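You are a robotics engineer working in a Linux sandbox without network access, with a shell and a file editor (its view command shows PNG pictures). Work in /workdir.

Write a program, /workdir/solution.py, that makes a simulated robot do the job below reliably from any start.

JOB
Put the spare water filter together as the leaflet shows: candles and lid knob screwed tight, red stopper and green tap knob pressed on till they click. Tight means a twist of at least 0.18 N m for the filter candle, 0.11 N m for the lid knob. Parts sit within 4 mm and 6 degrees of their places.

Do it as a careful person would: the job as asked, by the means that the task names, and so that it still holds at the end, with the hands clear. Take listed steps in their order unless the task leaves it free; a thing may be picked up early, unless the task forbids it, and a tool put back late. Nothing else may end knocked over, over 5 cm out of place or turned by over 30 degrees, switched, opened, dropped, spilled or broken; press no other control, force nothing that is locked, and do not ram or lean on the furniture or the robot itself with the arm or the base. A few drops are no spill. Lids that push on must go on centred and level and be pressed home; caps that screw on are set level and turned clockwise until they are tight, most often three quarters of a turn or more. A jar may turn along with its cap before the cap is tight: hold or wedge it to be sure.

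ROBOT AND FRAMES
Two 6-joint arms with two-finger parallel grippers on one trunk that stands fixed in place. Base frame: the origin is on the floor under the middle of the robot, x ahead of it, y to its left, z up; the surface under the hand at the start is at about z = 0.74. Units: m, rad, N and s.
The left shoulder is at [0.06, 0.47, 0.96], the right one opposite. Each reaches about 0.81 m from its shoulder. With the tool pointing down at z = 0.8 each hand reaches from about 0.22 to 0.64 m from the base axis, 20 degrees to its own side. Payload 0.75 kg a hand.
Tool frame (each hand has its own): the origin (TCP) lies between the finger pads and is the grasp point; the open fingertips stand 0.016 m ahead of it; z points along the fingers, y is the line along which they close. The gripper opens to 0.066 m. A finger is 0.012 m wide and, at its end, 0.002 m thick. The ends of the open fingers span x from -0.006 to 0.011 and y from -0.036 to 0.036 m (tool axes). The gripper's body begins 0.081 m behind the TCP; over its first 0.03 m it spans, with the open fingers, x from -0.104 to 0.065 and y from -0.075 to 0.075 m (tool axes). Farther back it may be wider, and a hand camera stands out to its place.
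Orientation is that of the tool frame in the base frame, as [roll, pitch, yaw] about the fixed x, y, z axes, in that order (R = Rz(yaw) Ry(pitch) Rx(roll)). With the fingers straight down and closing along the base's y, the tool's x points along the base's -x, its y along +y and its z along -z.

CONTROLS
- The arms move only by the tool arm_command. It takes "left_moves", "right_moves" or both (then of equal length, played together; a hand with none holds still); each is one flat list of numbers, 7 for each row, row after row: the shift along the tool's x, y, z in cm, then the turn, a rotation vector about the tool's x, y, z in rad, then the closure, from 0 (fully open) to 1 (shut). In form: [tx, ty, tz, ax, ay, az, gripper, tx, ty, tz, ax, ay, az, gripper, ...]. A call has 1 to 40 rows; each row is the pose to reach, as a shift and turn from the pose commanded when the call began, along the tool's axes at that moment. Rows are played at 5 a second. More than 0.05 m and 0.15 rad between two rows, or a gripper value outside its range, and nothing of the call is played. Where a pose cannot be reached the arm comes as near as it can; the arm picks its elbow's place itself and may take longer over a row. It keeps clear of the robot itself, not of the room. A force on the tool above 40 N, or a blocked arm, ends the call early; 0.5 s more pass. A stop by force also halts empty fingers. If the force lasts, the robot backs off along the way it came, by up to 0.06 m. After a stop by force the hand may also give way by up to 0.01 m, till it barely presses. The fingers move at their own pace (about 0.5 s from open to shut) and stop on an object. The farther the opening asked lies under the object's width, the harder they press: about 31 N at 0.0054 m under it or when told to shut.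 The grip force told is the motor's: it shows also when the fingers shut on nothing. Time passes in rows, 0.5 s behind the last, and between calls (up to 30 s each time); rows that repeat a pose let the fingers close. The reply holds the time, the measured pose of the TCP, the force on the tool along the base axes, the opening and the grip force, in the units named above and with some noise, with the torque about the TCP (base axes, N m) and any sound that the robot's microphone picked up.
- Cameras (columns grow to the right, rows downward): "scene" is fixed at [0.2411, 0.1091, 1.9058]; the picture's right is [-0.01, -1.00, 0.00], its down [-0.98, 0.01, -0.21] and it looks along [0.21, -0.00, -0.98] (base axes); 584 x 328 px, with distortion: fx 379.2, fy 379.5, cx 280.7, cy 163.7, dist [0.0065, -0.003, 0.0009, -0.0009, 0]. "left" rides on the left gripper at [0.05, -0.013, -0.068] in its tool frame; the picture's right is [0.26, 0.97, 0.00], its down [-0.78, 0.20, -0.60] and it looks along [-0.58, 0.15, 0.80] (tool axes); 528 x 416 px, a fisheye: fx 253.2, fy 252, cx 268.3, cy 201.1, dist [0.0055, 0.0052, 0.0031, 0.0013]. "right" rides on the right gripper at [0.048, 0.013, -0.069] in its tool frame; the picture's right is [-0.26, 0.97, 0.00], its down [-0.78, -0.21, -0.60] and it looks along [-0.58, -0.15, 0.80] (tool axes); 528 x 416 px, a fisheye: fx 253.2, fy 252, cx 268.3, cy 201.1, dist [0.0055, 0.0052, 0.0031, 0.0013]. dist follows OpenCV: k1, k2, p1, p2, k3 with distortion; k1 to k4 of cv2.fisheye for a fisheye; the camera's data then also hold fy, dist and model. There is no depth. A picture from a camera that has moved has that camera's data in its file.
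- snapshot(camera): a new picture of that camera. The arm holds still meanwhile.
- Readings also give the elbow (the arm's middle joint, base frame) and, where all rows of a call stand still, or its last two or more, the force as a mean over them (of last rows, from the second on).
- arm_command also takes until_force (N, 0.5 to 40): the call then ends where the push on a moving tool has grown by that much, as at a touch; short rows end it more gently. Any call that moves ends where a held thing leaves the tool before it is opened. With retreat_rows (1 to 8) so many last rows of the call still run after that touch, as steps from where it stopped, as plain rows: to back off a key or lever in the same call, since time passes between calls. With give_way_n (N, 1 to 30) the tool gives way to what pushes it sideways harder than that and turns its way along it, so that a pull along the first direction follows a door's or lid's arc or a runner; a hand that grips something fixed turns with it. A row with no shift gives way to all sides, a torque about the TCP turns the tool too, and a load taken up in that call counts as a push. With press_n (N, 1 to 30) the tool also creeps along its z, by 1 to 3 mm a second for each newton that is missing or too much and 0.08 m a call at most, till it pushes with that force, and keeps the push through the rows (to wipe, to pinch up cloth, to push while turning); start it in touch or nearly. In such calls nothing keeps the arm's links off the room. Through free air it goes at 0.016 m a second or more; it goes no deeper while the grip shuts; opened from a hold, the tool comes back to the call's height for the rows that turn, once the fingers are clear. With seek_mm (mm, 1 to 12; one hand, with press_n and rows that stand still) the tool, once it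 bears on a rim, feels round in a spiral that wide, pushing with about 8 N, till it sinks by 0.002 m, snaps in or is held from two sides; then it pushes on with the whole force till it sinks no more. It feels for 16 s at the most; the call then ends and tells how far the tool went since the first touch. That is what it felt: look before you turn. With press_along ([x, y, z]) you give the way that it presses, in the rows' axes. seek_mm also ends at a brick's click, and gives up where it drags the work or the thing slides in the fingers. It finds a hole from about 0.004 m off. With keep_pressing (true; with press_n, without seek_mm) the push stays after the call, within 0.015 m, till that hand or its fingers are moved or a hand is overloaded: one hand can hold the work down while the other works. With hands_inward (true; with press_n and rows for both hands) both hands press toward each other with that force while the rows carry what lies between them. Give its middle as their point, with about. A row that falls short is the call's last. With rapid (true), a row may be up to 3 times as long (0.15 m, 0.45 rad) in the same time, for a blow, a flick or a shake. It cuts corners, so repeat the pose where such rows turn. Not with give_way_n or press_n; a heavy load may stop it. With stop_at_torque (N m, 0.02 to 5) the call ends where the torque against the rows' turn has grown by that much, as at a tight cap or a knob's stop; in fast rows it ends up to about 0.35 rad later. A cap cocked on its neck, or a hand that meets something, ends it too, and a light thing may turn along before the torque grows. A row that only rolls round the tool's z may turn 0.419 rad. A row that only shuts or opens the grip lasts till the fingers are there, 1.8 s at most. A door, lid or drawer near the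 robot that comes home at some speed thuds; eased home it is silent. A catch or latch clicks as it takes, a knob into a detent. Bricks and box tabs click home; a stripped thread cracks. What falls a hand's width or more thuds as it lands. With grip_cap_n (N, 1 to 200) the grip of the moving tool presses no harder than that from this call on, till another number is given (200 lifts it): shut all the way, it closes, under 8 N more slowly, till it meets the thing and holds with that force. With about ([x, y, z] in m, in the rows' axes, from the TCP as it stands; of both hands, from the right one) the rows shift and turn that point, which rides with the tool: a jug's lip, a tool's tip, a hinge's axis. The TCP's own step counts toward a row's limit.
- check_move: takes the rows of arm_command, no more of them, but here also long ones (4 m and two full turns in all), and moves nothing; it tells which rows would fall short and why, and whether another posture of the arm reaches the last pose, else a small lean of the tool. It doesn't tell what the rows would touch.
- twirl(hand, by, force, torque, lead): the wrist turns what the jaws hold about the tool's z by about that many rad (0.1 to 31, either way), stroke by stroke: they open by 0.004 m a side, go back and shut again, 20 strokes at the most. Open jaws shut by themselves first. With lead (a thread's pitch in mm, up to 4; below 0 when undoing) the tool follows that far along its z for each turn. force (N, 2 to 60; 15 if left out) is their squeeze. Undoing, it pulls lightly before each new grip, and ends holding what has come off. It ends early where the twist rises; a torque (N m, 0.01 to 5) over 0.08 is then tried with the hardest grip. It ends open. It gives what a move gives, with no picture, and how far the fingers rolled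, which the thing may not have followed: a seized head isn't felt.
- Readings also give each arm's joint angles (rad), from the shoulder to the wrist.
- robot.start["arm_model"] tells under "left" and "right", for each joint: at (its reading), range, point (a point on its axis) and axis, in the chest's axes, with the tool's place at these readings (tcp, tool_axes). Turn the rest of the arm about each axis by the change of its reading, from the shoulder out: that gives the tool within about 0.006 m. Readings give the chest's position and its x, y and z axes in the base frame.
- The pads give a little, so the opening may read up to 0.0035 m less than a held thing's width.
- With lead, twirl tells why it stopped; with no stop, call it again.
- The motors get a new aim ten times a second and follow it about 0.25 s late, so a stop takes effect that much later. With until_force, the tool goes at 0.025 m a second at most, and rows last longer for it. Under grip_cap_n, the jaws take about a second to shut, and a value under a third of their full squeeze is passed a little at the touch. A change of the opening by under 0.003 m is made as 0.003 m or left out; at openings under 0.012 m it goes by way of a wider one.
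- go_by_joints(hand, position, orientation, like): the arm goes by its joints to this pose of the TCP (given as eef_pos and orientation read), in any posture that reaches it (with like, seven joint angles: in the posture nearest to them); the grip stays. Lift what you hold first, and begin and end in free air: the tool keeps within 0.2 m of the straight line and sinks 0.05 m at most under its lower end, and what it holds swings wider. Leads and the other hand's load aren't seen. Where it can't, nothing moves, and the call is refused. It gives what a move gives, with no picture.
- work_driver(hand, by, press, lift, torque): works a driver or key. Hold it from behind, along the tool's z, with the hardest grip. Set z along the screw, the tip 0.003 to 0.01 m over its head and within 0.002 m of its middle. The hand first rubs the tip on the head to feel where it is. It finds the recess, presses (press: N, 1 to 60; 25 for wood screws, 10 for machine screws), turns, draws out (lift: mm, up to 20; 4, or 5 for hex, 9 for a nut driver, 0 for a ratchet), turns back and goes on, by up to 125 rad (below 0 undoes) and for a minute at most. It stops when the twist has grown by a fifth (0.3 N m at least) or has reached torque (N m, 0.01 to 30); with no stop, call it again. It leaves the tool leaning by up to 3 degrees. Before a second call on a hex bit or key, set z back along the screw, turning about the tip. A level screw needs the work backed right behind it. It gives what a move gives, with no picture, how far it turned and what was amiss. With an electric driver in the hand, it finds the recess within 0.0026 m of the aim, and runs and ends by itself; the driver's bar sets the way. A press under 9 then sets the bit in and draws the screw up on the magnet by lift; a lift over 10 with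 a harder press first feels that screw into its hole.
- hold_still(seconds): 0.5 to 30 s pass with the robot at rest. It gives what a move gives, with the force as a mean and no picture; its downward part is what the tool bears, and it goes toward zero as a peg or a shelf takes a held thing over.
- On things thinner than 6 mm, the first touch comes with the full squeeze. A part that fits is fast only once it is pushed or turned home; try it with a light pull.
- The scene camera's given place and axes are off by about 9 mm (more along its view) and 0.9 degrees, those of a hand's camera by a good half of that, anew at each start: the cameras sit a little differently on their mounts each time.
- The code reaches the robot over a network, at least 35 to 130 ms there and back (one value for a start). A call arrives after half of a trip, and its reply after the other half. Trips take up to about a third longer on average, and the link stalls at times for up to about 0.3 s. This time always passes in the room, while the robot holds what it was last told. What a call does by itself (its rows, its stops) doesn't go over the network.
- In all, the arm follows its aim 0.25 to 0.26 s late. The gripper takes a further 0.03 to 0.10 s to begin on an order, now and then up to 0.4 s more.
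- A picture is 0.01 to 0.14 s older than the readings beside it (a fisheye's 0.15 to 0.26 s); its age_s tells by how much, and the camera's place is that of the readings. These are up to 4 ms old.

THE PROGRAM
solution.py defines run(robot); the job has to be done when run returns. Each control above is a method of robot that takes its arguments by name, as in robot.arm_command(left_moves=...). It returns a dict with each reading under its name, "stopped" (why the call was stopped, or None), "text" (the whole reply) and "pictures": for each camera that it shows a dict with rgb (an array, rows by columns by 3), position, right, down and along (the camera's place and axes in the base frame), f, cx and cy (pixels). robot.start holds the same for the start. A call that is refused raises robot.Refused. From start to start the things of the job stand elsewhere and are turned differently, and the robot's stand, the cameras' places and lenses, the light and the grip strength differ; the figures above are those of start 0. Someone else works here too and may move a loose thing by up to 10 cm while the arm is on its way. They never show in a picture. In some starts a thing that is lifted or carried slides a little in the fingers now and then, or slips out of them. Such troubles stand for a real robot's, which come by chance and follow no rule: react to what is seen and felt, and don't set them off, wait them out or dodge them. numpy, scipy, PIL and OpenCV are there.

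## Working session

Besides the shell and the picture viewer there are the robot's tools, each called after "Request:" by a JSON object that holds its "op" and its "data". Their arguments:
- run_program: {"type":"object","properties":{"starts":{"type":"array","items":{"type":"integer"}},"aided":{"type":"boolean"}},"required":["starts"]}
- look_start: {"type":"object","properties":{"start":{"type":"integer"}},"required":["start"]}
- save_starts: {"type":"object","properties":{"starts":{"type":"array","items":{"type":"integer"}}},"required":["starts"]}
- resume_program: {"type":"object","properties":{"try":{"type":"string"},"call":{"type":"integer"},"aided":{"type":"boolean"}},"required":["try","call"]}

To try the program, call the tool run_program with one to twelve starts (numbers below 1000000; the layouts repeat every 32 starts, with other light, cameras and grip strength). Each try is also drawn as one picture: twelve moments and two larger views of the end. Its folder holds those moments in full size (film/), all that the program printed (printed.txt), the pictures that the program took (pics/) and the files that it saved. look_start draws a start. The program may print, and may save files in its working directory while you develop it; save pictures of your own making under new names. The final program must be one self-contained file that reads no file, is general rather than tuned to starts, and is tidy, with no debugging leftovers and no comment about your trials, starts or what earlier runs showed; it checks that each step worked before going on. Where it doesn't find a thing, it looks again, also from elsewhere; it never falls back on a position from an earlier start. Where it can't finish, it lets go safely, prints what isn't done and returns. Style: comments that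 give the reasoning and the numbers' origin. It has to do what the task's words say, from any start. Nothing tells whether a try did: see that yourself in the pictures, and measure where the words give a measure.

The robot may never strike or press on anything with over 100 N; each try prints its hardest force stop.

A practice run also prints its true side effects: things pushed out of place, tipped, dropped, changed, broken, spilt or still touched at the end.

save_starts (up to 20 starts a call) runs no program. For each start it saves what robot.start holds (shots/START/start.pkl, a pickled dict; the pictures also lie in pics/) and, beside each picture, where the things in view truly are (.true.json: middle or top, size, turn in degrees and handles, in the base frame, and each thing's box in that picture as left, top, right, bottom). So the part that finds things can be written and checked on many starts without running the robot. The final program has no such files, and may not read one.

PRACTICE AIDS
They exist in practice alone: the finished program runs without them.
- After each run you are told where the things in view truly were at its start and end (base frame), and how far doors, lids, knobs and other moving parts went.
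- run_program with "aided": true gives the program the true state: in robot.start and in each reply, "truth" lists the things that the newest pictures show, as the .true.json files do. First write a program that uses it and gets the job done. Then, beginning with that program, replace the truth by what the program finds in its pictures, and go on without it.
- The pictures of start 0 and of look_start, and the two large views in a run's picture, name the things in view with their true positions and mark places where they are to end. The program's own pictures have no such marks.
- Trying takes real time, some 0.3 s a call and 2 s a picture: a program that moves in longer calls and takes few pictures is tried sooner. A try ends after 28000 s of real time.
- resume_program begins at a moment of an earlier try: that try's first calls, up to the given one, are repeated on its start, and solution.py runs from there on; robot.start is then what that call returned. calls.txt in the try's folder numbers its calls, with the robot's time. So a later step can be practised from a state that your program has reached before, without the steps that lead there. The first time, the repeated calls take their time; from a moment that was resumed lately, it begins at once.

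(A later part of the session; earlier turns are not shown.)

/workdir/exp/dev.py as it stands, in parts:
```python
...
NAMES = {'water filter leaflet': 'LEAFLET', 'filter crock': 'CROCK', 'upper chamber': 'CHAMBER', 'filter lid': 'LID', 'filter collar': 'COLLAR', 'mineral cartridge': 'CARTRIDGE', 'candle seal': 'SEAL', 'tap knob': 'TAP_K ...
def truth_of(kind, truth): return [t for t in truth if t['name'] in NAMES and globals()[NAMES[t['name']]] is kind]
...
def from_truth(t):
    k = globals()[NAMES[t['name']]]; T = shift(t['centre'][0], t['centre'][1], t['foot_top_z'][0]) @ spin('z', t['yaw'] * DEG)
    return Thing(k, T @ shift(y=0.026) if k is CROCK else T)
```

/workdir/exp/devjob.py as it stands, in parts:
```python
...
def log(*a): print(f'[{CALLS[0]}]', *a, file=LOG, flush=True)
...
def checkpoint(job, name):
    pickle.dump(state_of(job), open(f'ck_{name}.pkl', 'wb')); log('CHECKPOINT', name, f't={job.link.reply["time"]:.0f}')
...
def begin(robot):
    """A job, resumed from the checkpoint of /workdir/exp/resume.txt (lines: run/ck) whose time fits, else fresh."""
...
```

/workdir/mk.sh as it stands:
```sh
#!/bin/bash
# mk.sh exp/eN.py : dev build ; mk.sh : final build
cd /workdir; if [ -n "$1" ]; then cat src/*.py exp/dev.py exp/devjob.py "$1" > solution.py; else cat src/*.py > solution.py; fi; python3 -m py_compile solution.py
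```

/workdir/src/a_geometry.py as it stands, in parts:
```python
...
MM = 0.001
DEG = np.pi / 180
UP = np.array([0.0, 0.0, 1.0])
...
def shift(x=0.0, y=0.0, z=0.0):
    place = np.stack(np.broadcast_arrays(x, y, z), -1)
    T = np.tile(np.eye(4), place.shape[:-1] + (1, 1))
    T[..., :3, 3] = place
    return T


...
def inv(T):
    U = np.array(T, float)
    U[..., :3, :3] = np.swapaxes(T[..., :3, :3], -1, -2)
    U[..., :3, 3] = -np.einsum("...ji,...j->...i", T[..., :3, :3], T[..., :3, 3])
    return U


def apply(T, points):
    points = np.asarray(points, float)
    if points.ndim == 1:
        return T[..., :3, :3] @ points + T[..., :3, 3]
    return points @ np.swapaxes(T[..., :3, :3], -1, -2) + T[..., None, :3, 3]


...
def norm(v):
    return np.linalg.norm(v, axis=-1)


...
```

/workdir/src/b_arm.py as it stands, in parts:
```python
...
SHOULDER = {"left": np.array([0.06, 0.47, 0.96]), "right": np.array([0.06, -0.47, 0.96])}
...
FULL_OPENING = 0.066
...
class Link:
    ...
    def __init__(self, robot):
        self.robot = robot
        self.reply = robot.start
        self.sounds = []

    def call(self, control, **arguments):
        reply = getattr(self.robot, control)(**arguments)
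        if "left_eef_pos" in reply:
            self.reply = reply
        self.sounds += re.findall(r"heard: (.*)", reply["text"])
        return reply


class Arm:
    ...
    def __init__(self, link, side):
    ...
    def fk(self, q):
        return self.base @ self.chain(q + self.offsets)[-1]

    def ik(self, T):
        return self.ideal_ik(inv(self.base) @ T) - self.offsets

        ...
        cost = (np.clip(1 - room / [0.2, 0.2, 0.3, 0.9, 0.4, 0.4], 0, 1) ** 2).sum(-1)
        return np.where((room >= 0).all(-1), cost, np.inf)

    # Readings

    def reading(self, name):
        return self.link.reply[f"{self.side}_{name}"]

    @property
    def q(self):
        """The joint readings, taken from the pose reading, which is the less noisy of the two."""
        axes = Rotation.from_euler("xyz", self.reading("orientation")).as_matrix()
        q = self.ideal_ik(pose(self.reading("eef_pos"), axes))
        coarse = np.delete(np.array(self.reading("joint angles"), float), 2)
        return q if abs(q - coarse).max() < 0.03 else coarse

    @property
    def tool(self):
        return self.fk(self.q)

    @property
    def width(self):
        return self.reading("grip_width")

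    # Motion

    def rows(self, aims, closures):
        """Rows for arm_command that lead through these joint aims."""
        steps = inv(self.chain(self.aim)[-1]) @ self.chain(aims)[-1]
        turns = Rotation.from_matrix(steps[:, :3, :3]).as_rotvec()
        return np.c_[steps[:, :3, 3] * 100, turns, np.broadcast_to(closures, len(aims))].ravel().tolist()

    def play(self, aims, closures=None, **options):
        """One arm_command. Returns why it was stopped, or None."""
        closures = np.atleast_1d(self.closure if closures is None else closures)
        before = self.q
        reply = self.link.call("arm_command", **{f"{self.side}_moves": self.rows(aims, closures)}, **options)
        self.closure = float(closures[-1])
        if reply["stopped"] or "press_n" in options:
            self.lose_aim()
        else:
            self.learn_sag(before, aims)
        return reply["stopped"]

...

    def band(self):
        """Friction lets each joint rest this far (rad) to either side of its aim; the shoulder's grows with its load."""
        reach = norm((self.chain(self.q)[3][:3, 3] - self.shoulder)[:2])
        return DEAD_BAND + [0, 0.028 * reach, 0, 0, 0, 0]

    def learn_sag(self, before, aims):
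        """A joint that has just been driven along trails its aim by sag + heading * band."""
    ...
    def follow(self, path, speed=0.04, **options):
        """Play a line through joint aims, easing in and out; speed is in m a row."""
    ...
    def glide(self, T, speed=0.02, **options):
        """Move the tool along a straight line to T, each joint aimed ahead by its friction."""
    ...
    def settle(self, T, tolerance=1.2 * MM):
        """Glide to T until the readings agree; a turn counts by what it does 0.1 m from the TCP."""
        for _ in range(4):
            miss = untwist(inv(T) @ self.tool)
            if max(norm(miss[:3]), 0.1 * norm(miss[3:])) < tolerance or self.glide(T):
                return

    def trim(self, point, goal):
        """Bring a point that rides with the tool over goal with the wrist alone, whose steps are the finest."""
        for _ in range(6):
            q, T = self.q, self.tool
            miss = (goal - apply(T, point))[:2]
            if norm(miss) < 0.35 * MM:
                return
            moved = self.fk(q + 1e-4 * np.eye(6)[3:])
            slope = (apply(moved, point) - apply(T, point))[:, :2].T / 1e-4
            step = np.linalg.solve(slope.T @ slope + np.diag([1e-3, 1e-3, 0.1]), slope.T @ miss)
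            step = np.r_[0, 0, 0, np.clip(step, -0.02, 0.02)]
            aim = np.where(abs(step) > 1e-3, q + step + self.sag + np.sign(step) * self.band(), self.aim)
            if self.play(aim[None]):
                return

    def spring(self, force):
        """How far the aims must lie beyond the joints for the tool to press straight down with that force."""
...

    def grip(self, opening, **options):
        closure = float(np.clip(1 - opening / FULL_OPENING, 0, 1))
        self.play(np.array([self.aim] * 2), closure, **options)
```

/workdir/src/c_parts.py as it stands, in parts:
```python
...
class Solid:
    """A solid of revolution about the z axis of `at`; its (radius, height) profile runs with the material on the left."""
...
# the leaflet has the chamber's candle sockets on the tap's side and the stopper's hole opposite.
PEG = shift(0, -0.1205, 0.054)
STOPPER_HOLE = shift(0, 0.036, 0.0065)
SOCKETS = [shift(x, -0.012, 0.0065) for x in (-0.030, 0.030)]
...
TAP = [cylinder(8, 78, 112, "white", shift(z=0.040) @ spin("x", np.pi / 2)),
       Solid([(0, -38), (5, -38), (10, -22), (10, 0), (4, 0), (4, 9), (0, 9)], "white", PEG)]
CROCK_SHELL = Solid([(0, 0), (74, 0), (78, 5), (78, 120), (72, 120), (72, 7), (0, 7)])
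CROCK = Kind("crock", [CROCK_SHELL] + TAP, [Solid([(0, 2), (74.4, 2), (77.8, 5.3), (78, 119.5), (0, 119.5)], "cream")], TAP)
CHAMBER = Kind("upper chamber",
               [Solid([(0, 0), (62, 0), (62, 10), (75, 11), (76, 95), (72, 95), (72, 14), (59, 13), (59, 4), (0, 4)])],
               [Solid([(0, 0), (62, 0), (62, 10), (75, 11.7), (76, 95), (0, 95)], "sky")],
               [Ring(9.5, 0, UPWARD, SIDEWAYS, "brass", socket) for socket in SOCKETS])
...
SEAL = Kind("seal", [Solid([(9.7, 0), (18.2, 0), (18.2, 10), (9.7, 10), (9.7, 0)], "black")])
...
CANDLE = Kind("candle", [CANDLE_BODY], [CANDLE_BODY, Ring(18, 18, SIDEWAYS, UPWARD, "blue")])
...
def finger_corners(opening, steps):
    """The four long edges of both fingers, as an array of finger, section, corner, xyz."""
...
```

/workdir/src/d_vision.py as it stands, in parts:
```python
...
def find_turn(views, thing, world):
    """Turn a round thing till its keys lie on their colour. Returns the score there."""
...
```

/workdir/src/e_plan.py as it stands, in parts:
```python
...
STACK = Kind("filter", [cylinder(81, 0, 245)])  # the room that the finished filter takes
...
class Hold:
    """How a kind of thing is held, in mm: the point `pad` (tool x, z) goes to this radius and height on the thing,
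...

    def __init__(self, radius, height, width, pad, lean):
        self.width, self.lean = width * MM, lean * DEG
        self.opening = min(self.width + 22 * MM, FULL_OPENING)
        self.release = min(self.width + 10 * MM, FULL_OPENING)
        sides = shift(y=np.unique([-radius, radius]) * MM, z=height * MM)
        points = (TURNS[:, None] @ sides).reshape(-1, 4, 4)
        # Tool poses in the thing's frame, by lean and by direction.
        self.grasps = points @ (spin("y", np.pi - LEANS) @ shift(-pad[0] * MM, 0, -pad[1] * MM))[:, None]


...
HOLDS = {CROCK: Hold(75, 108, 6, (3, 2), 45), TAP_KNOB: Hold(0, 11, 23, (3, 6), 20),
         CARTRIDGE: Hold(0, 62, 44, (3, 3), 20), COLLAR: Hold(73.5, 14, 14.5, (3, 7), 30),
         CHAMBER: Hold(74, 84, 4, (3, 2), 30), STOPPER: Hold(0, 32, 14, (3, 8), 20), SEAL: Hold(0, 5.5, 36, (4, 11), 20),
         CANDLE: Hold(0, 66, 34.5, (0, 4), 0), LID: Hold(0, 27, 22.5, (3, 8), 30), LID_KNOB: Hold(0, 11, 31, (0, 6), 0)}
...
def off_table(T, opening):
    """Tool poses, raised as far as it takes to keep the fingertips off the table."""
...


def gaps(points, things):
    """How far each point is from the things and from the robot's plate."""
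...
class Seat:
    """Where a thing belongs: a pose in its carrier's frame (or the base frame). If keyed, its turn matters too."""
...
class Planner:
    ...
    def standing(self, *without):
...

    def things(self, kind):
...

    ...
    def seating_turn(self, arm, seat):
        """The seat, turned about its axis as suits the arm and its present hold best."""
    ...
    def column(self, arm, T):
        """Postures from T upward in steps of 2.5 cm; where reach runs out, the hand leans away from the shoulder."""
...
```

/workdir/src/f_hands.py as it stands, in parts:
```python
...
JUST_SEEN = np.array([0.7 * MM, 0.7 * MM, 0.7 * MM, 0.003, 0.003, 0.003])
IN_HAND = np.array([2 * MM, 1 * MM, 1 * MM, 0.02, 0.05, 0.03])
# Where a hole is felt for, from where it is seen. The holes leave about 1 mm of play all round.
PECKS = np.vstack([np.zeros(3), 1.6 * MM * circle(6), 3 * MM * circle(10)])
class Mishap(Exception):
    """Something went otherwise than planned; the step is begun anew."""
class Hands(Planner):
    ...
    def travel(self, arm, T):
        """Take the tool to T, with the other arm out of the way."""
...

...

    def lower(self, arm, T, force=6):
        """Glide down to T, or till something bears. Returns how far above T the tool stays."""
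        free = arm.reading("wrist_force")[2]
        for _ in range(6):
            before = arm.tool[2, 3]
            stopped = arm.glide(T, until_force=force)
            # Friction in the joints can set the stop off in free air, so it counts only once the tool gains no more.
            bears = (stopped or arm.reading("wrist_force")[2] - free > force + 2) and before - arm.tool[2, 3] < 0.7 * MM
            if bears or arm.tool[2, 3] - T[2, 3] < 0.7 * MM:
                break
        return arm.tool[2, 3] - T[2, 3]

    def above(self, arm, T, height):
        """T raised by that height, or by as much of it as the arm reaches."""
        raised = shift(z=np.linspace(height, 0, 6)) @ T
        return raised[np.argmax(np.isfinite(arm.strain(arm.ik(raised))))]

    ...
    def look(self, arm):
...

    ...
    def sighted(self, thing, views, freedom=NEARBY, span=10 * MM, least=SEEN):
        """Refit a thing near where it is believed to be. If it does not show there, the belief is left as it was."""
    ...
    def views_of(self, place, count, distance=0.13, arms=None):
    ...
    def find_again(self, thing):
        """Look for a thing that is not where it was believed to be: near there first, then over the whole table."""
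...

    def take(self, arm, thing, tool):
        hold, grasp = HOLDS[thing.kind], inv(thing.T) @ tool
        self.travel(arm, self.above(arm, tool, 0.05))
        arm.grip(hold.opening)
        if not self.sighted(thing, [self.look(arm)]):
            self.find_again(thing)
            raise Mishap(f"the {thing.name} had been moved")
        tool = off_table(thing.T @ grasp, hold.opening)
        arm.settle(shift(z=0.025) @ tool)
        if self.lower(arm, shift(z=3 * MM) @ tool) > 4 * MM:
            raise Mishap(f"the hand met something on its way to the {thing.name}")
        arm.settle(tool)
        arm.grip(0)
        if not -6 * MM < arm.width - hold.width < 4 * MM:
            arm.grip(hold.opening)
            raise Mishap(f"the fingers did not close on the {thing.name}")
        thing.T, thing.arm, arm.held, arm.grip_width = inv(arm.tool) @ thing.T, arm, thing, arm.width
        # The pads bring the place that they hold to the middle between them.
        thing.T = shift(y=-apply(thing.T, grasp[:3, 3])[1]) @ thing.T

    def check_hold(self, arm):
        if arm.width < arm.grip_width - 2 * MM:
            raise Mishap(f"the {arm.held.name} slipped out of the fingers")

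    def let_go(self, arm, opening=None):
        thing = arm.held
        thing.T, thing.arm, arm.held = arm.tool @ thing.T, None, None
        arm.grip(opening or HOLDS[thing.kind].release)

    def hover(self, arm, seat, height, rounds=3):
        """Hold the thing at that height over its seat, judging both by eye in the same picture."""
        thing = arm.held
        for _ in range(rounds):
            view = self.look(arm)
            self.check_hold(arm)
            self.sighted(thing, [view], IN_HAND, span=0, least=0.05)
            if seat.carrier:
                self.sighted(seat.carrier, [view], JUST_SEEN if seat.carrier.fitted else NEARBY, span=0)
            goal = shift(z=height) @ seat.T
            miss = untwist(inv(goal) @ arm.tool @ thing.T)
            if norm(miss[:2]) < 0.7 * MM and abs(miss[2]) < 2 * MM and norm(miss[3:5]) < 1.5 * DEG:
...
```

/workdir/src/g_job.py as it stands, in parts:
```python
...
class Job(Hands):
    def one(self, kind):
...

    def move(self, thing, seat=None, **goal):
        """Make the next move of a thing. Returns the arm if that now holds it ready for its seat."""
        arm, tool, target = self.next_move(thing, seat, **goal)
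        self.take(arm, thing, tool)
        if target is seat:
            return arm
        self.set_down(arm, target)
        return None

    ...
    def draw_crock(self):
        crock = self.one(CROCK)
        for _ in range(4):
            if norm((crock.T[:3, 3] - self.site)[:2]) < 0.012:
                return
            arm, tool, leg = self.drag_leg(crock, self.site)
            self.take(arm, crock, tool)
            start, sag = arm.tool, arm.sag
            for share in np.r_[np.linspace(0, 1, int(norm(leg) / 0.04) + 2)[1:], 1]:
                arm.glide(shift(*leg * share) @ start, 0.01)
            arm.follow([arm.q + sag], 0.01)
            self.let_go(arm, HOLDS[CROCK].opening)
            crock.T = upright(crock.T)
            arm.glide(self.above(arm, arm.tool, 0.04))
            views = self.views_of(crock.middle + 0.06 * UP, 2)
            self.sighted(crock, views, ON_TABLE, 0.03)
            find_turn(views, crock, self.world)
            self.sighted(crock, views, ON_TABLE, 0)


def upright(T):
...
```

View /workdir/v/a.png

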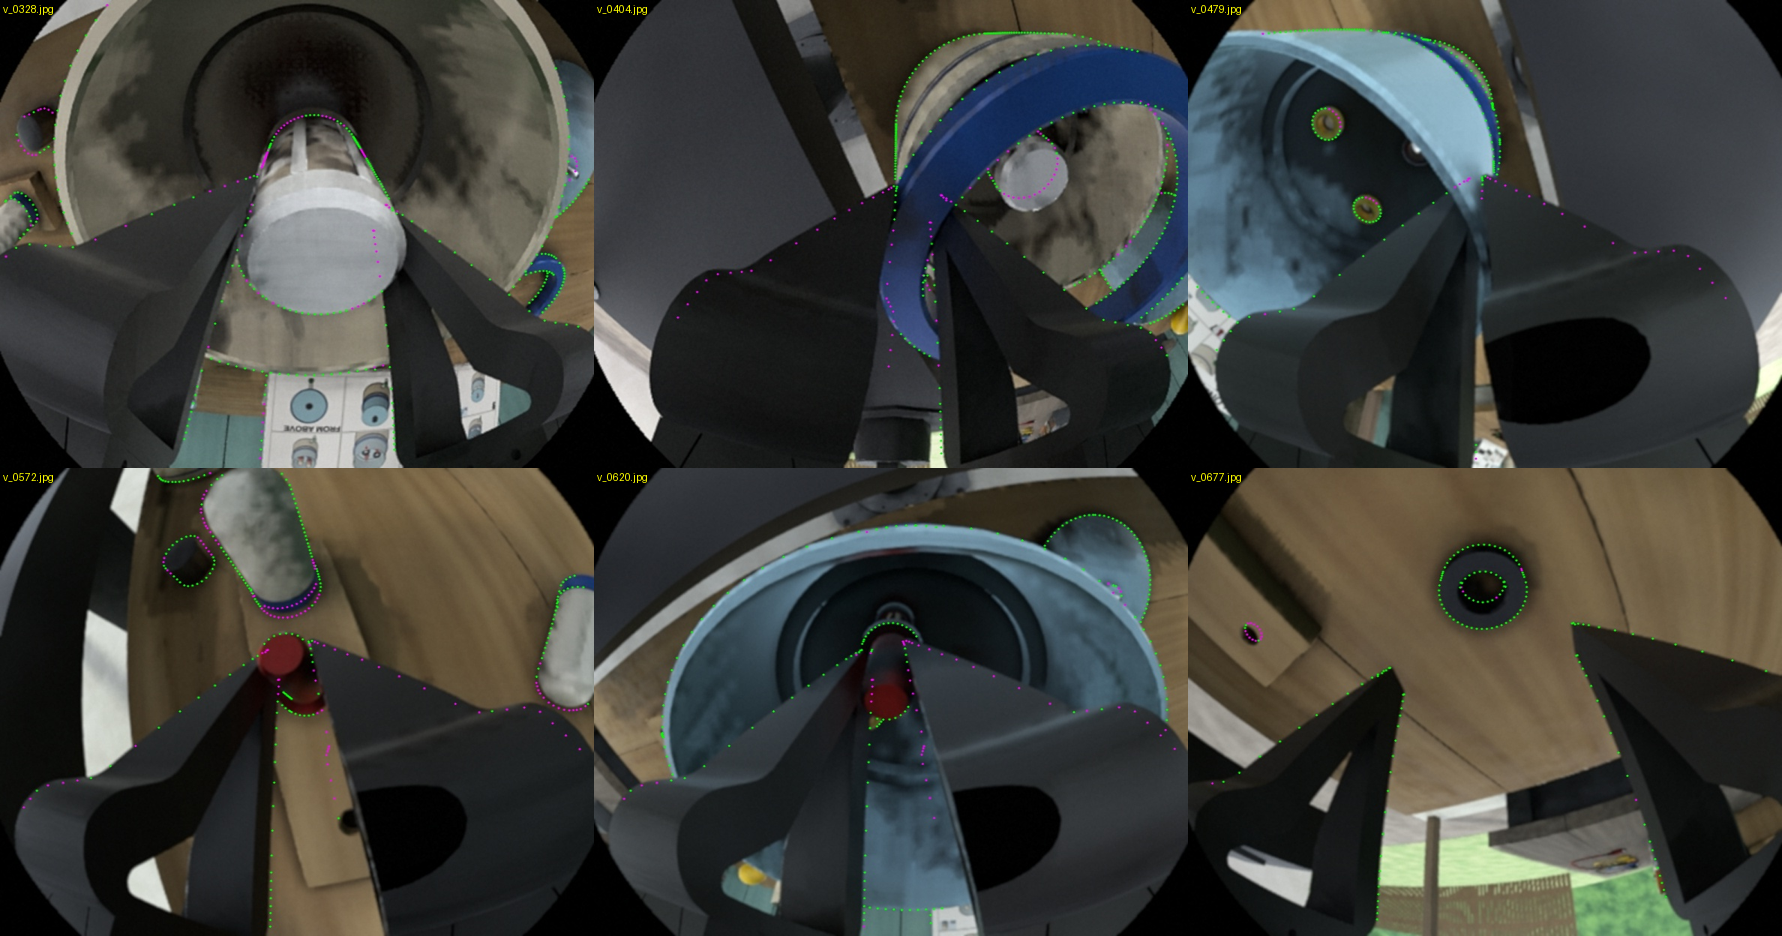

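```bash
cd /workdir
python3 - <<'E'
import re
p='src/b_arm.py'; s=open(p).read()
old=s[s.index('    def play(self'):s.index('    def band(self)')]
new='''    def play(self, aims, closures=None, free=True, **options):
        """One arm_command; the sag is learnt from it unless the hand may be bearing on something. Returns why it was
        stopped, or None."""
        closures = np.atleast_1d(self.closure if closures is None else closures)
        before = self.q
        reply = self.link.call("arm_command", **{f"{self.side}_moves": self.rows(aims, closures)}, **options)
        self.closure = float(closures[-1])
        if reply["stopped"]:
            # The robot has put the commanded pose where the tool is, or beside it on the row's line.
            self.aim = self.q + self.sag * ("row's line" in reply["stopped"])
        elif free:
            self.learn_sag(before, aims)
        else:
            self.aim = aims[-1]
        return reply["stopped"]

    def nudge(self, aim):
        """A small step in or near touch. The row is repeated, so that the force is read as a mean."""
        return self.play(np.array([aim] * 3), free=False)

    def relax(self):
        """Take the load off the joints' springs, so that nothing jumps when the fingers open."""
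        self.nudge(self.q + self.sag)

'''
s=s.replace(old,new)
s=s.replace('''    # Motion
''','''    @property
    def load(self):
        """The upward force on the tool."""
        return self.reading("wrist_force")[2]

    # Motion
''')
s=s.replace('''        self.play(np.array([self.aim] * 2), closure, **options)''','''        if closure != self.closure:
            self.play(np.array([self.aim] * 2), closure, free=False)''').replace("def grip(self, opening, **options):","def grip(self, opening):")
open(p,'w').write(s)

p='src/c_parts.py'; s=open(p).read()
s=s.replace("PEG = shift(0, -0.1205, 0.054)","PEG = shift(0, -0.1205, 0.056)")
s=s.replace("Solid([(0, -38), (5, -38), (10, -22), (10, 0), (4, 0), (4, 9), (0, 9)], \"white\", PEG)","Solid([(0, -40), (5, -40), (10, -24), (10, -2), (4, -2), (4, 7), (0, 7)], \"white\", PEG)")
s=s.replace("(72, 120), (72, 7), (0, 7)])","(72, 120), (72, 22), (5, 22), (5, 35), (0, 35)])")
s=s.replace("STOPPER_HOLE = shift(0, 0.036, 0.0065)","STOPPER_HOLE = shift(0, 0.036, 0.0098)")
open(p,'w').write(s)

p='src/e_plan.py'; s=open(p).read()
s=s.replace('''    def __init__(self, radius, height, width, pad, lean):
        self.width, self.lean = width * MM, lean * DEG
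        self.opening = min(self.width + 22 * MM, FULL_OPENING)''','''    def __init__(self, radius, height, width, pad, lean, play=22):
        self.width, self.lean = width * MM, lean * DEG
        self.opening = min(self.width + play * MM, FULL_OPENING)''')
s=s.replace("SEAL: Hold(0, 5.5, 36, (4, 11), 20)","SEAL: Hold(14, 8, 9, (4.3, 12), 20, 14)")
open(p,'w').write(s)

p='src/f_hands.py'; s=open(p).read()
old=s[s.index('    def lower(self'):s.index('    def above(self')]
new='''    def lower(self, arm, T, near=5 * MM, force=6):
        """Go down to T, or till something bears with that force. Returns how far above T the tool stays.

        Friction sets the robot's own gentle stops off in free air, so from `near` on the arm goes in steps of 1.3 mm,
        each of which adds 8 N at most."""
        def height():
            return arm.tool[2, 3] - T[2, 3]

        if height() > near + 2 * MM and arm.glide(shift(z=near) @ T, until_force=15):
            return height()
        free = arm.load
        for aim in np.arange(min(near, height()) - 1.3 * MM, -9 * MM, -1.3 * MM):
            before = height()
            if before < 0.6 * MM or arm.nudge(arm.lead(arm.ik(shift(z=aim) @ T)[None])[0]):
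                break
            if arm.load - free > force and before - height() < 0.6 * MM:
                break
        return height()

'''
s=s.replace(old,new)
old=s[s.index('    def take(self'):]
new='''    def take(self, arm, thing, tool):
        hold, grasp = HOLDS[thing.kind], inv(thing.T) @ tool
        self.travel(arm, self.above(arm, tool, 0.05))
        arm.grip(hold.opening)
        if not self.sighted(thing, [self.look(arm)]):
            self.find_again(thing)
            raise Mishap(f"the {thing.name} had been moved")
        tool = off_table(thing.T @ grasp, hold.opening)
        arm.settle(shift(z=0.02) @ tool)
        if self.lower(arm, tool) > 3 * MM:
            raise Mishap(f"the hand met something on its way to the {thing.name}")
        arm.trim(np.zeros(3), tool[:3, 3], 1.2 * MM)
        arm.grip(0)
        if not -6 * MM < arm.width - hold.width < 4 * MM:
            arm.grip(hold.opening)
            raise Mishap(f"the fingers did not close on the {thing.name}")
        # What hangs to one side of the pads may pivot between them; what hangs straight below them keeps its tilt.
        thing.freedom = IN_HAND * ([1, 1, 1, 3, 5, 3] if thing.T[2, 2] < 0.9 or thing.kind.reach > 0.07 else 1)
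        thing.T, thing.arm, arm.held, arm.grip_width = inv(arm.tool) @ thing.T, arm, thing, arm.width
        # The pads bring the place that they hold to the middle between them.
        thing.T = shift(y=-apply(thing.T, grasp[:3, 3])[1]) @ thing.T

    def check_hold(self, arm):
        if arm.width < arm.grip_width - 2 * MM:
            raise Mishap(f"the {arm.held.name} slipped out of the fingers")

    def let_go(self, arm, T):
        """Leave the held thing, now at T. The fingers open as far as leaves them the most room, and rise off it."""
        thing = arm.held
        arm.relax()
        thing.T, thing.arm, arm.held = arm.tool @ thing.T, None, None
        self.back_off(arm)
        thing.T = T

    def back_off(self, arm):
        way = self.column(arm, arm.tool)[:2]
        openings = np.minimum(arm.width + np.arange(8, 25, 2) * MM, FULL_OPENING)
        room = [gaps(apply(arm.fk(way), finger_corners(opening, 3).reshape(-1, 3)), self.standing()).min()
                for opening in openings]
        arm.grip(openings[np.argmax(room)])
        arm.glide(arm.fk(way[-1]), 0.008)

    def hover(self, arm, seat, depth):
        """Carry the held thing to a place over a seat that takes it `depth` deep, with a look at both from clear above
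        the carrier and another from close by. Returns the seat as turned to suit the hand."""
        thing, carrier = arm.held, seat.carrier
        seat = self.seating_turn(arm, seat)
        if seat is None:
            raise Mishap(f"the {thing.name} lies awkwardly in the hand")
        heights = [depth + 0.015]
        if carrier and carrier.kind.height - seat.offset[2, 3] > 0.03:
            heights.insert(0, carrier.kind.height - seat.offset[2, 3] + 0.015)
        for height in heights:
            self.travel(arm, self.above(arm, seat.T @ inv(thing.T), height))
            view = self.look(arm)
            self.check_hold(arm)
            self.sighted(thing, [view], thing.freedom, span=0, least=0.05)
            if carrier and not self.sighted(carrier, [view], JUST_SEEN, span=0, least=0.12) and carrier.in_sight > 50:
                raise Mishap(f"the {carrier.name} is not where it was")
        return seat

    def feel_in(self, arm, seat, depth, proud=0.0):
        """Lower the held thing into a seat that takes it `depth` deep, but for the last `proud` of that. Where it lands
        on the rim, it is lifted and tried a little to the side; dragging it over the rim would turn it in the fingers."""
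        thing = arm.held
        for offset in PECKS:
            goal = shift(*offset) @ seat.T
            T = goal @ inv(thing.T)
            arm.settle(shift(z=depth + 4 * MM) @ T)
            arm.trim(thing.T[:3, 3], goal[:3, 3])
            height = self.lower(arm, shift(z=-4 * MM) @ T, depth + 8 * MM) - 4 * MM
            self.check_hold(arm)
            if height < -3.3 * MM:
                raise Mishap(f"nothing is under the {thing.name}")
            if height < (depth + proud) / 2:
                return
            arm.relax()
            arm.glide(shift(z=6 * MM) @ arm.tool)
        raise Mishap(f"the {thing.name} does not go in")

    def press(self, arm, most):
        """Press the held thing straight down, 2 N harder each time, till it snaps in. Returns whether it did."""
        start, lead, heard = arm.tool, arm.aim - arm.q, len(self.link.sounds)
        for force in np.arange(2, 1.5 * most, 2):
            sunk = start[2, 3] - arm.tool[2, 3]
            if "snap" in self.link.sounds[heard:] or arm.load > most or sunk > 5 * MM:
                break
            arm.nudge(arm.ik(shift(z=-sunk) @ start) + lead + arm.spring(force))
        return "snap" in self.link.sounds[heard:]

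    def set_down(self, arm, place):
        thing = arm.held
        depth = thing.kind.stud if place.carrier else 0
        place = self.hover(arm, place, depth)
        if place.carrier:
            self.feel_in(arm, place, depth)
        else:
            self.lower(arm, shift(z=-3 * MM) @ place.T @ inv(thing.T), 8 * MM, 4)
        self.let_go(arm, place.T)
'''
s=s.replace(old,new)
s=s.replace("IN_HAND = np.array([2 * MM, 1 * MM, 1 * MM, 0.02, 0.05, 0.03])","IN_HAND = np.array([1.5 * MM, 0.7 * MM, 1 * MM, 0.007, 0.01, 0.01])")
open(p,'w').write(s)
p='src/b_arm.py'; s=open(p).read()
s=s.replace("def trim(self, point, goal):","def trim(self, point, goal, tolerance=0.4 * MM):").replace("if norm(miss) < 0.35 * MM:","if norm(miss) < tolerance:").replace("for _ in range(6):\n            q, T = self.q","for _ in range(5):\n            q, T = self.q")
open(p,'w').write(s)
p='src/g_job.py'; s=open(p).read()
s=s.replace('''            arm.follow([arm.q + sag], 0.01)
            self.let_go(arm, HOLDS[CROCK].opening)
            crock.T = upright(crock.T)
            arm.glide(self.above(arm, arm.tool, 0.04))
''','''            arm.sag = sag
            self.let_go(arm, upright(arm.tool @ crock.T))
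''')
s=s.replace('''        self.take(arm, thing, tool)
        if target''','''        if target.carrier:
            self.sighted(target.carrier, self.views_of(target.T[:3, 3] + 0.012 * UP, 2, 0.13, [arm]))
        self.take(arm, thing, tool)
        if target''')
open(p,'w').write(s)
E
python3 - <<'E'
import json,numpy as np
for s in range(32):
    d=json.load(open(f'/workdir/shots/{s}/pics/000_scene.true.json'))['things']
    c=[t for t in d if t['name']=='upper chamber']; l=[t for t in d if t['name']=='filter lid']
    if c: print(s, round(float(np.hypot(c[0]['centre'][0]-.06,c[0]['centre'][1]+.47)),3), end='; ')
E
cat > exp/e12.py <<'E'
def stack_log(job, base=CHAMBER):
    tt = job.link.reply['truth']; c = truth_of(base, tt)
    if not c: return log('   no base in truth')
    C = from_truth(c[0]).T
    log('   STACK', C[:3, 3], c[0]['yaw'], c[0]['tilt'], *[f"| {t['name']} {(apply(inv(C), t['centre']) / MM).round(1)} y{t['yaw']:.0f} t{t['tilt']}" for t in tt if t['name'] in NAMES and t is not c[0] and norm((t['centre'] - C[:3, 3])[:2]) < 0.07])
def fetch(job, kind, seat, depth):
    t = min([t for t in job.things(kind) if not t.fitted], key=lambda t: norm(t.middle - SHOULDER['right'])); arm = None
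    while not arm: arm = job.move(t, seat)
    seat = job.hover(arm, seat, depth); stack_log(job); T = seat.T @ inv(t.T)
    arm.settle(shift(z=depth + 0.004) @ T); arm.trim(t.T[:3, 3], seat.T[:3, 3]); stack_log(job)
    log('   HEIGHT', job.lower(arm, shift(z=-0.008) @ T, depth + 0.012) - 0.008); stack_log(job); return arm, seat
def leave(job, arm, seat):
    arm.held.fitted = True; job.let_go(arm, seat.T); job.look(arm); stack_log(job)
def s_chamber(job):
    ch = job.one(CHAMBER); views = job.views_of(apply(ch.T, [0, 0, 0.01]), 2, 0.2); job.sighted(ch, views); log('turn', find_turn(views, ch, job.world)); job.sighted(ch, views); ch.fitted = True
def s_seal(job, k): leave(job, *fetch(job, SEAL, Seat(job.one(CHAMBER), SOCKETS[k] @ shift(z=-0.0025)), 0.008))
def s_candle_set(job, k): fetch(job, CANDLE, Seat(job.one(CHAMBER), SOCKETS[k] @ shift(z=-0.001)), 0.012)
def s_twirl(job):
    arm = job.arms[1]
    for k in range(4):
        r = job.link.call('twirl', hand='right', by=3.0, force=20, torque=0.25, lead=2); log(arm.tool[:3, 3], arm.reading('wrist_force'), arm.width)
        job.link.call('snapshot', camera='right'); job.link.call('hold_still', seconds=0.5); stack_log(job)
STEPS = [('survey', Job.survey), ('chamber', s_chamber), ('seal0', lambda j: s_seal(j, 0)), ('seal1', lambda j: s_seal(j, 1)), ('candleset', lambda j: s_candle_set(j, 0)), ('twirl', s_twirl)]
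def run(robot):
    job = begin(robot); names = [n for n, _ in STEPS]
    try:
        for name, step in STEPS[names.index(job.stage) + 1 if job.stage else 0:]:
            step(job); checkpoint(job, name)
    except Exception: log(traceback.format_exc())
E
./mk.sh exp/e12.py
```

```text
0 0.672; 1 0.671; 2 0.587; 3 0.483; 4 0.508; 5 0.638; 6 0.463; 7 0.677; 8 0.493; 9 0.675; 10 0.677; 11 0.495; 12 0.483; 13 0.603; 14 0.685; 15 0.603; 16 0.552; 17 0.555; 18 0.516; 19 0.558; 20 0.515; 21 0.582; 22 0.706; 23 0.542; 24 0.624; 25 0.529; 26 0.558; 27 0.606; 28 0.562; 29 0.6; 30 0.543; 31 0.664; 
```

```bash
cd /workdir && tail -30 solution.py | head -8 | cut -c1-150 && ls runs | tail -3
```

```text
    return job
def stack_log(job, base=CHAMBER):
    tt = job.link.reply['truth']; c = truth_of(base, tt)
    if not c: return log('   no base in truth')
    C = from_truth(c[0]).T
    log('   STACK', C[:3, 3], c[0]['yaw'], c[0]['tilt'], *[f"| {t['name']} {(apply(inv(C), t['centre']) / MM).round(1)} y{t['yaw']:.0f} t{t['tilt']}" 
def fetch(job, kind, seat, depth):
    t = min([t for t in job.things(kind) if not t.fitted], key=lambda t: norm(t.middle - SHOULDER['right'])); arm = None
017_start10
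017_start13
017_start3
```

Request:
{"op": "run_program", "data": {"starts": [3,6,12,11], "aided": true}}

```text
start 3: the program ran to its end; ended at 517 s after 336 calls; force stops 0; side effects: none; picture: runs/018_start3/film.png
truly, at the start (base frame, m): filter crock middle [0.433, -0.043, 0.8], turned 86.0 degrees; mineral cartridge middle [0.353, 0.294, 0.778], turned 121.0 degrees; filter collar middle [0.498, 0.186, 0.75], turned -95.0 degrees; upper chamber middle [0.49, -0.25, 0.787], turned -90.0 degrees; filter lid middle [0.305, 0.137, 0.762], turned -92.0 degrees; candle seal middle [0.422, -0.502, 0.745], turned -89.0 degrees; candle seal middle [0.619, -0.276, 0.745], turned -97.0 degrees; tap knob middle [0.37, -0.178, 0.75], turned -56.0 degrees; blanking stopper middle [0.566, -0.343, 0.749], turned 1.0 degrees; lid knob middle [0.559, 0.394, 0.751], turned -118.0 degrees; filter candle middle [0.315, -0.209, 0.757], turned 11.0 degrees; filter candle middle [0.472, -0.397, 0.757], turned 135.0 degrees; candle holder middle [0.32, -0.385, 0.748], turned -90.0 degrees
truly, at the end (base frame, m): filter crock middle [0.433, -0.043, 0.8], turned 86.0 degrees; mineral cartridge middle [0.353, 0.294, 0.778], turned 121.0 degrees; filter collar middle [0.498, 0.186, 0.75], turned -95.0 degrees; upper chamber middle [0.471, -0.236, 0.787], turned -136.0 degrees; filter lid middle [0.305, 0.137, 0.762], turned -92.0 degrees; candle seal middle [0.484, -0.206, 0.748], turned -64.0 degrees; candle seal middle [0.44, -0.248, 0.748], turned 11.0 degrees; tap knob middle [0.37, -0.178, 0.75], turned -56.0 degrees; blanking stopper middle [0.566, -0.343, 0.749], turned 1.0 degrees; lid knob middle [0.559, 0.394, 0.751], turned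 -118.0 degrees; filter candle middle [0.484, -0.206, 0.787], turned -9.0 degrees; filter candle middle [0.472, -0.397, 0.757], turned 135.0 degrees; candle holder middle [0.316, -0.386, 0.748], turned -87.0 degrees; water filter leaflet middle [0.75, 0.062, 0.873], turned -103.0 degrees; mug middle [0.77, -0.47, 0.787], turned 110.0 degrees

start 6: the program ran to its end; ended at 255 s after 177 calls; force stops 0; side effects: none; picture: runs/018_start6/film.png
truly, at the start (base frame, m): filter crock middle [0.5, 0.016, 0.8], turned -86.0 degrees; mineral cartridge middle [0.482, 0.445, 0.778], turned -93.0 degrees; filter collar middle [0.516, 0.206, 0.75], turned -88.0 degrees; upper chamber middle [0.464, -0.243, 0.787], turned -77.0 degrees; filter lid middle [0.318, 0.21, 0.762], turned -86.0 degrees; candle seal middle [0.615, -0.232, 0.745], turned -56.0 degrees; candle seal middle [0.336, 0.019, 0.745], turned -19.0 degrees; tap knob middle [0.41, -0.37, 0.75], turned 78.0 degrees; blanking stopper middle [0.501, -0.505, 0.749], turned -65.0 degrees; lid knob middle [0.461, 0.347, 0.751], turned -115.0 degrees; filter candle middle [0.346, -0.483, 0.757], turned 59.0 degrees; filter candle middle [0.502, -0.439, 0.757], turned 59.0 degrees; candle holder middle [0.32, -0.335, 0.748], turned -90.0 degrees
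truly, at the end (base frame, m): filter crock middle [0.5, 0.016, 0.8], turned -86.0 degrees; mineral cartridge middle [0.482, 0.445, 0.778], turned -93.0 degrees; filter collar middle [0.516, 0.206, 0.75], turned -88.0 degrees; upper chamber middle [0.465, -0.243, 0.787], turned -77.0 degrees; filter lid middle [0.318, 0.21, 0.762], turned -86.0 degrees; candle seal middle [0.461, -0.275, 0.748], turned 119.0 degrees; candle seal middle [0.444, -0.218, 0.752], turned -2.0 degrees; tap knob middle [0.41, -0.37, 0.75], turned 78.0 degrees; blanking stopper middle [0.501, -0.505, 0.749], turned -65.0 degrees; lid knob middle [0.461, 0.347, 0.751], turned -115.0 degrees; filter candle middle [0.346, -0.483, 0.757], turned 59.0 degrees; filter candle middle [0.502, -0.439, 0.757], turned 59.0 degrees; candle holder middle [0.32, -0.335, 0.748], turned -90.0 degrees; mug middle [0.77, -0.42, 0.787], turned 110.0 degrees; lemon middle [0.74, -0.54, 0.768], turned -90.0 degrees

start 12: the program ran to its end; ended at 497 s after 307 calls; force stops 0; side effects: none; picture: runs/018_start12/film.png
truly, at the start (base frame, m): filter crock middle [0.501, -0.043, 0.8], turned 0.0 degrees; mineral cartridge middle [0.461, 0.376, 0.778], turned 59.0 degrees; filter collar middle [0.507, 0.182, 0.75], turned -75.0 degrees; upper chamber middle [0.487, -0.244, 0.787], turned -85.0 degrees; filter lid middle [0.289, 0.158, 0.762], turned -94.0 degrees; candle seal middle [0.407, -0.381, 0.745], turned 106.0 degrees; candle seal middle [0.558, -0.387, 0.745], turned -22.0 degrees; tap knob middle [0.287, 0.006, 0.75], turned 135.0 degrees; blanking stopper middle [0.567, -0.455, 0.749], turned -42.0 degrees; lid knob middle [0.345, 0.323, 0.751], turned 132.0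 degrees; filter candle middle [0.427, -0.512, 0.757], turned -43.0 degrees; filter candle middle [0.34, -0.114, 0.757], turned 5.0 degrees; candle holder middle [0.32, -0.385, 0.748], turned -90.0 degrees
truly, at the end (base frame, m): filter crock middle [0.501, -0.042, 0.8], turned 0.0 degrees; mineral cartridge middle [0.461, 0.376, 0.778], turned 59.0 degrees; filter collar middle [0.507, 0.182, 0.75], turned -75.0 degrees; upper chamber middle [0.46, -0.21, 0.787], turned 130.0 degrees; filter lid middle [0.289, 0.158, 0.762], turned -94.0 degrees; candle seal middle [0.489, -0.225, 0.748], turned -70.0 degrees; candle seal middle [0.449, -0.179, 0.748], turned 26.0 degrees; tap knob middle [0.287, 0.006, 0.75], turned 135.0 degrees; blanking stopper middle [0.567, -0.455, 0.749], turned -42.0 degrees; lid knob middle [0.345, 0.323, 0.751], turned 132.0 degrees; filter candle middle [0.488, -0.225, 0.787], turned -174.0 degrees; filter candle middle [0.34, -0.114, 0.757], turned 5.0 degrees; candle holder middle [0.319, -0.386, 0.748], turned -91.0 degrees; mug middle [0.77, -0.47, 0.787], turned 110.0 degrees

start 11: the program ran to its end; ended at 200 s after 128 calls; force stops 0; side effects: none; picture: runs/018_start11/film.png
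truly, at the start (base frame, m): filter crock middle [0.463, -0.167, 0.8], turned -84.0 degrees; mineral cartridge middle [0.515, 0.255, 0.778], turned 105.0 degrees; filter collar middle [0.579, 0.088, 0.75], turned -112.0 degrees; upper chamber middle [0.54, -0.35, 0.787], turned -90.0 degrees; filter lid middle [0.363, 0.056, 0.762], turned 87.0 degrees; candle seal middle [0.648, -0.522, 0.745], turned -132.0 degrees; candle seal middle [0.72, -0.307, 0.745], turned 110.0 degrees; tap knob middle [0.295, -0.553, 0.75], turned 90.0 degrees; blanking stopper middle [0.44, -0.451, 0.749], turned 127.0 degrees; lid knob middle [0.42, 0.178, 0.751], turned 97.0 degrees; filter candle middle [0.376, -0.299, 0.757], turned 106.0 degrees; filter candle middle [0.522, -0.548, 0.757], turned 171.0 degrees; candle holder middle [0.37, -0.485, 0.748], turned -90.0 degrees
truly, at the end (base frame, m): filter crock middle [0.463, -0.167, 0.8], turned -84.0 degrees; mineral cartridge middle [0.515, 0.255, 0.778], turned 105.0 degrees; filter collar middle [0.579, 0.088, 0.75], turned -112.0 degrees; upper chamber middle [0.535, -0.347, 0.787], turned -88.0 degrees; filter lid middle [0.363, 0.056, 0.762], turned 87.0 degrees; candle seal middle [0.526, -0.319, 0.752], turned -14.0 degrees; candle seal middle [0.72, -0.307, 0.745], turned 110.0 degrees; tap knob middle [0.295, -0.553, 0.75], turned 90.0 degrees; blanking stopper middle [0.44, -0.451, 0.749], turned 127.0 degrees; lid knob middle [0.42, 0.178, 0.751], turned 97.0 degrees; filter candle middle [0.376, -0.299, 0.757], turned 106.0 degrees; filter candle middle [0.522, -0.548, 0.757], turned 171.0 degrees; candle holder middle [0.37, -0.485, 0.748], turned -90.0 degrees; mug middle [0.82, -0.57, 0.787], turned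 110.0 degrees; water filter leaflet middle [0.817, 0.026, 0.873], turned -93.0 degrees; lemon middle [0.79, -0.69, 0.768], turned -90.0 degrees
```

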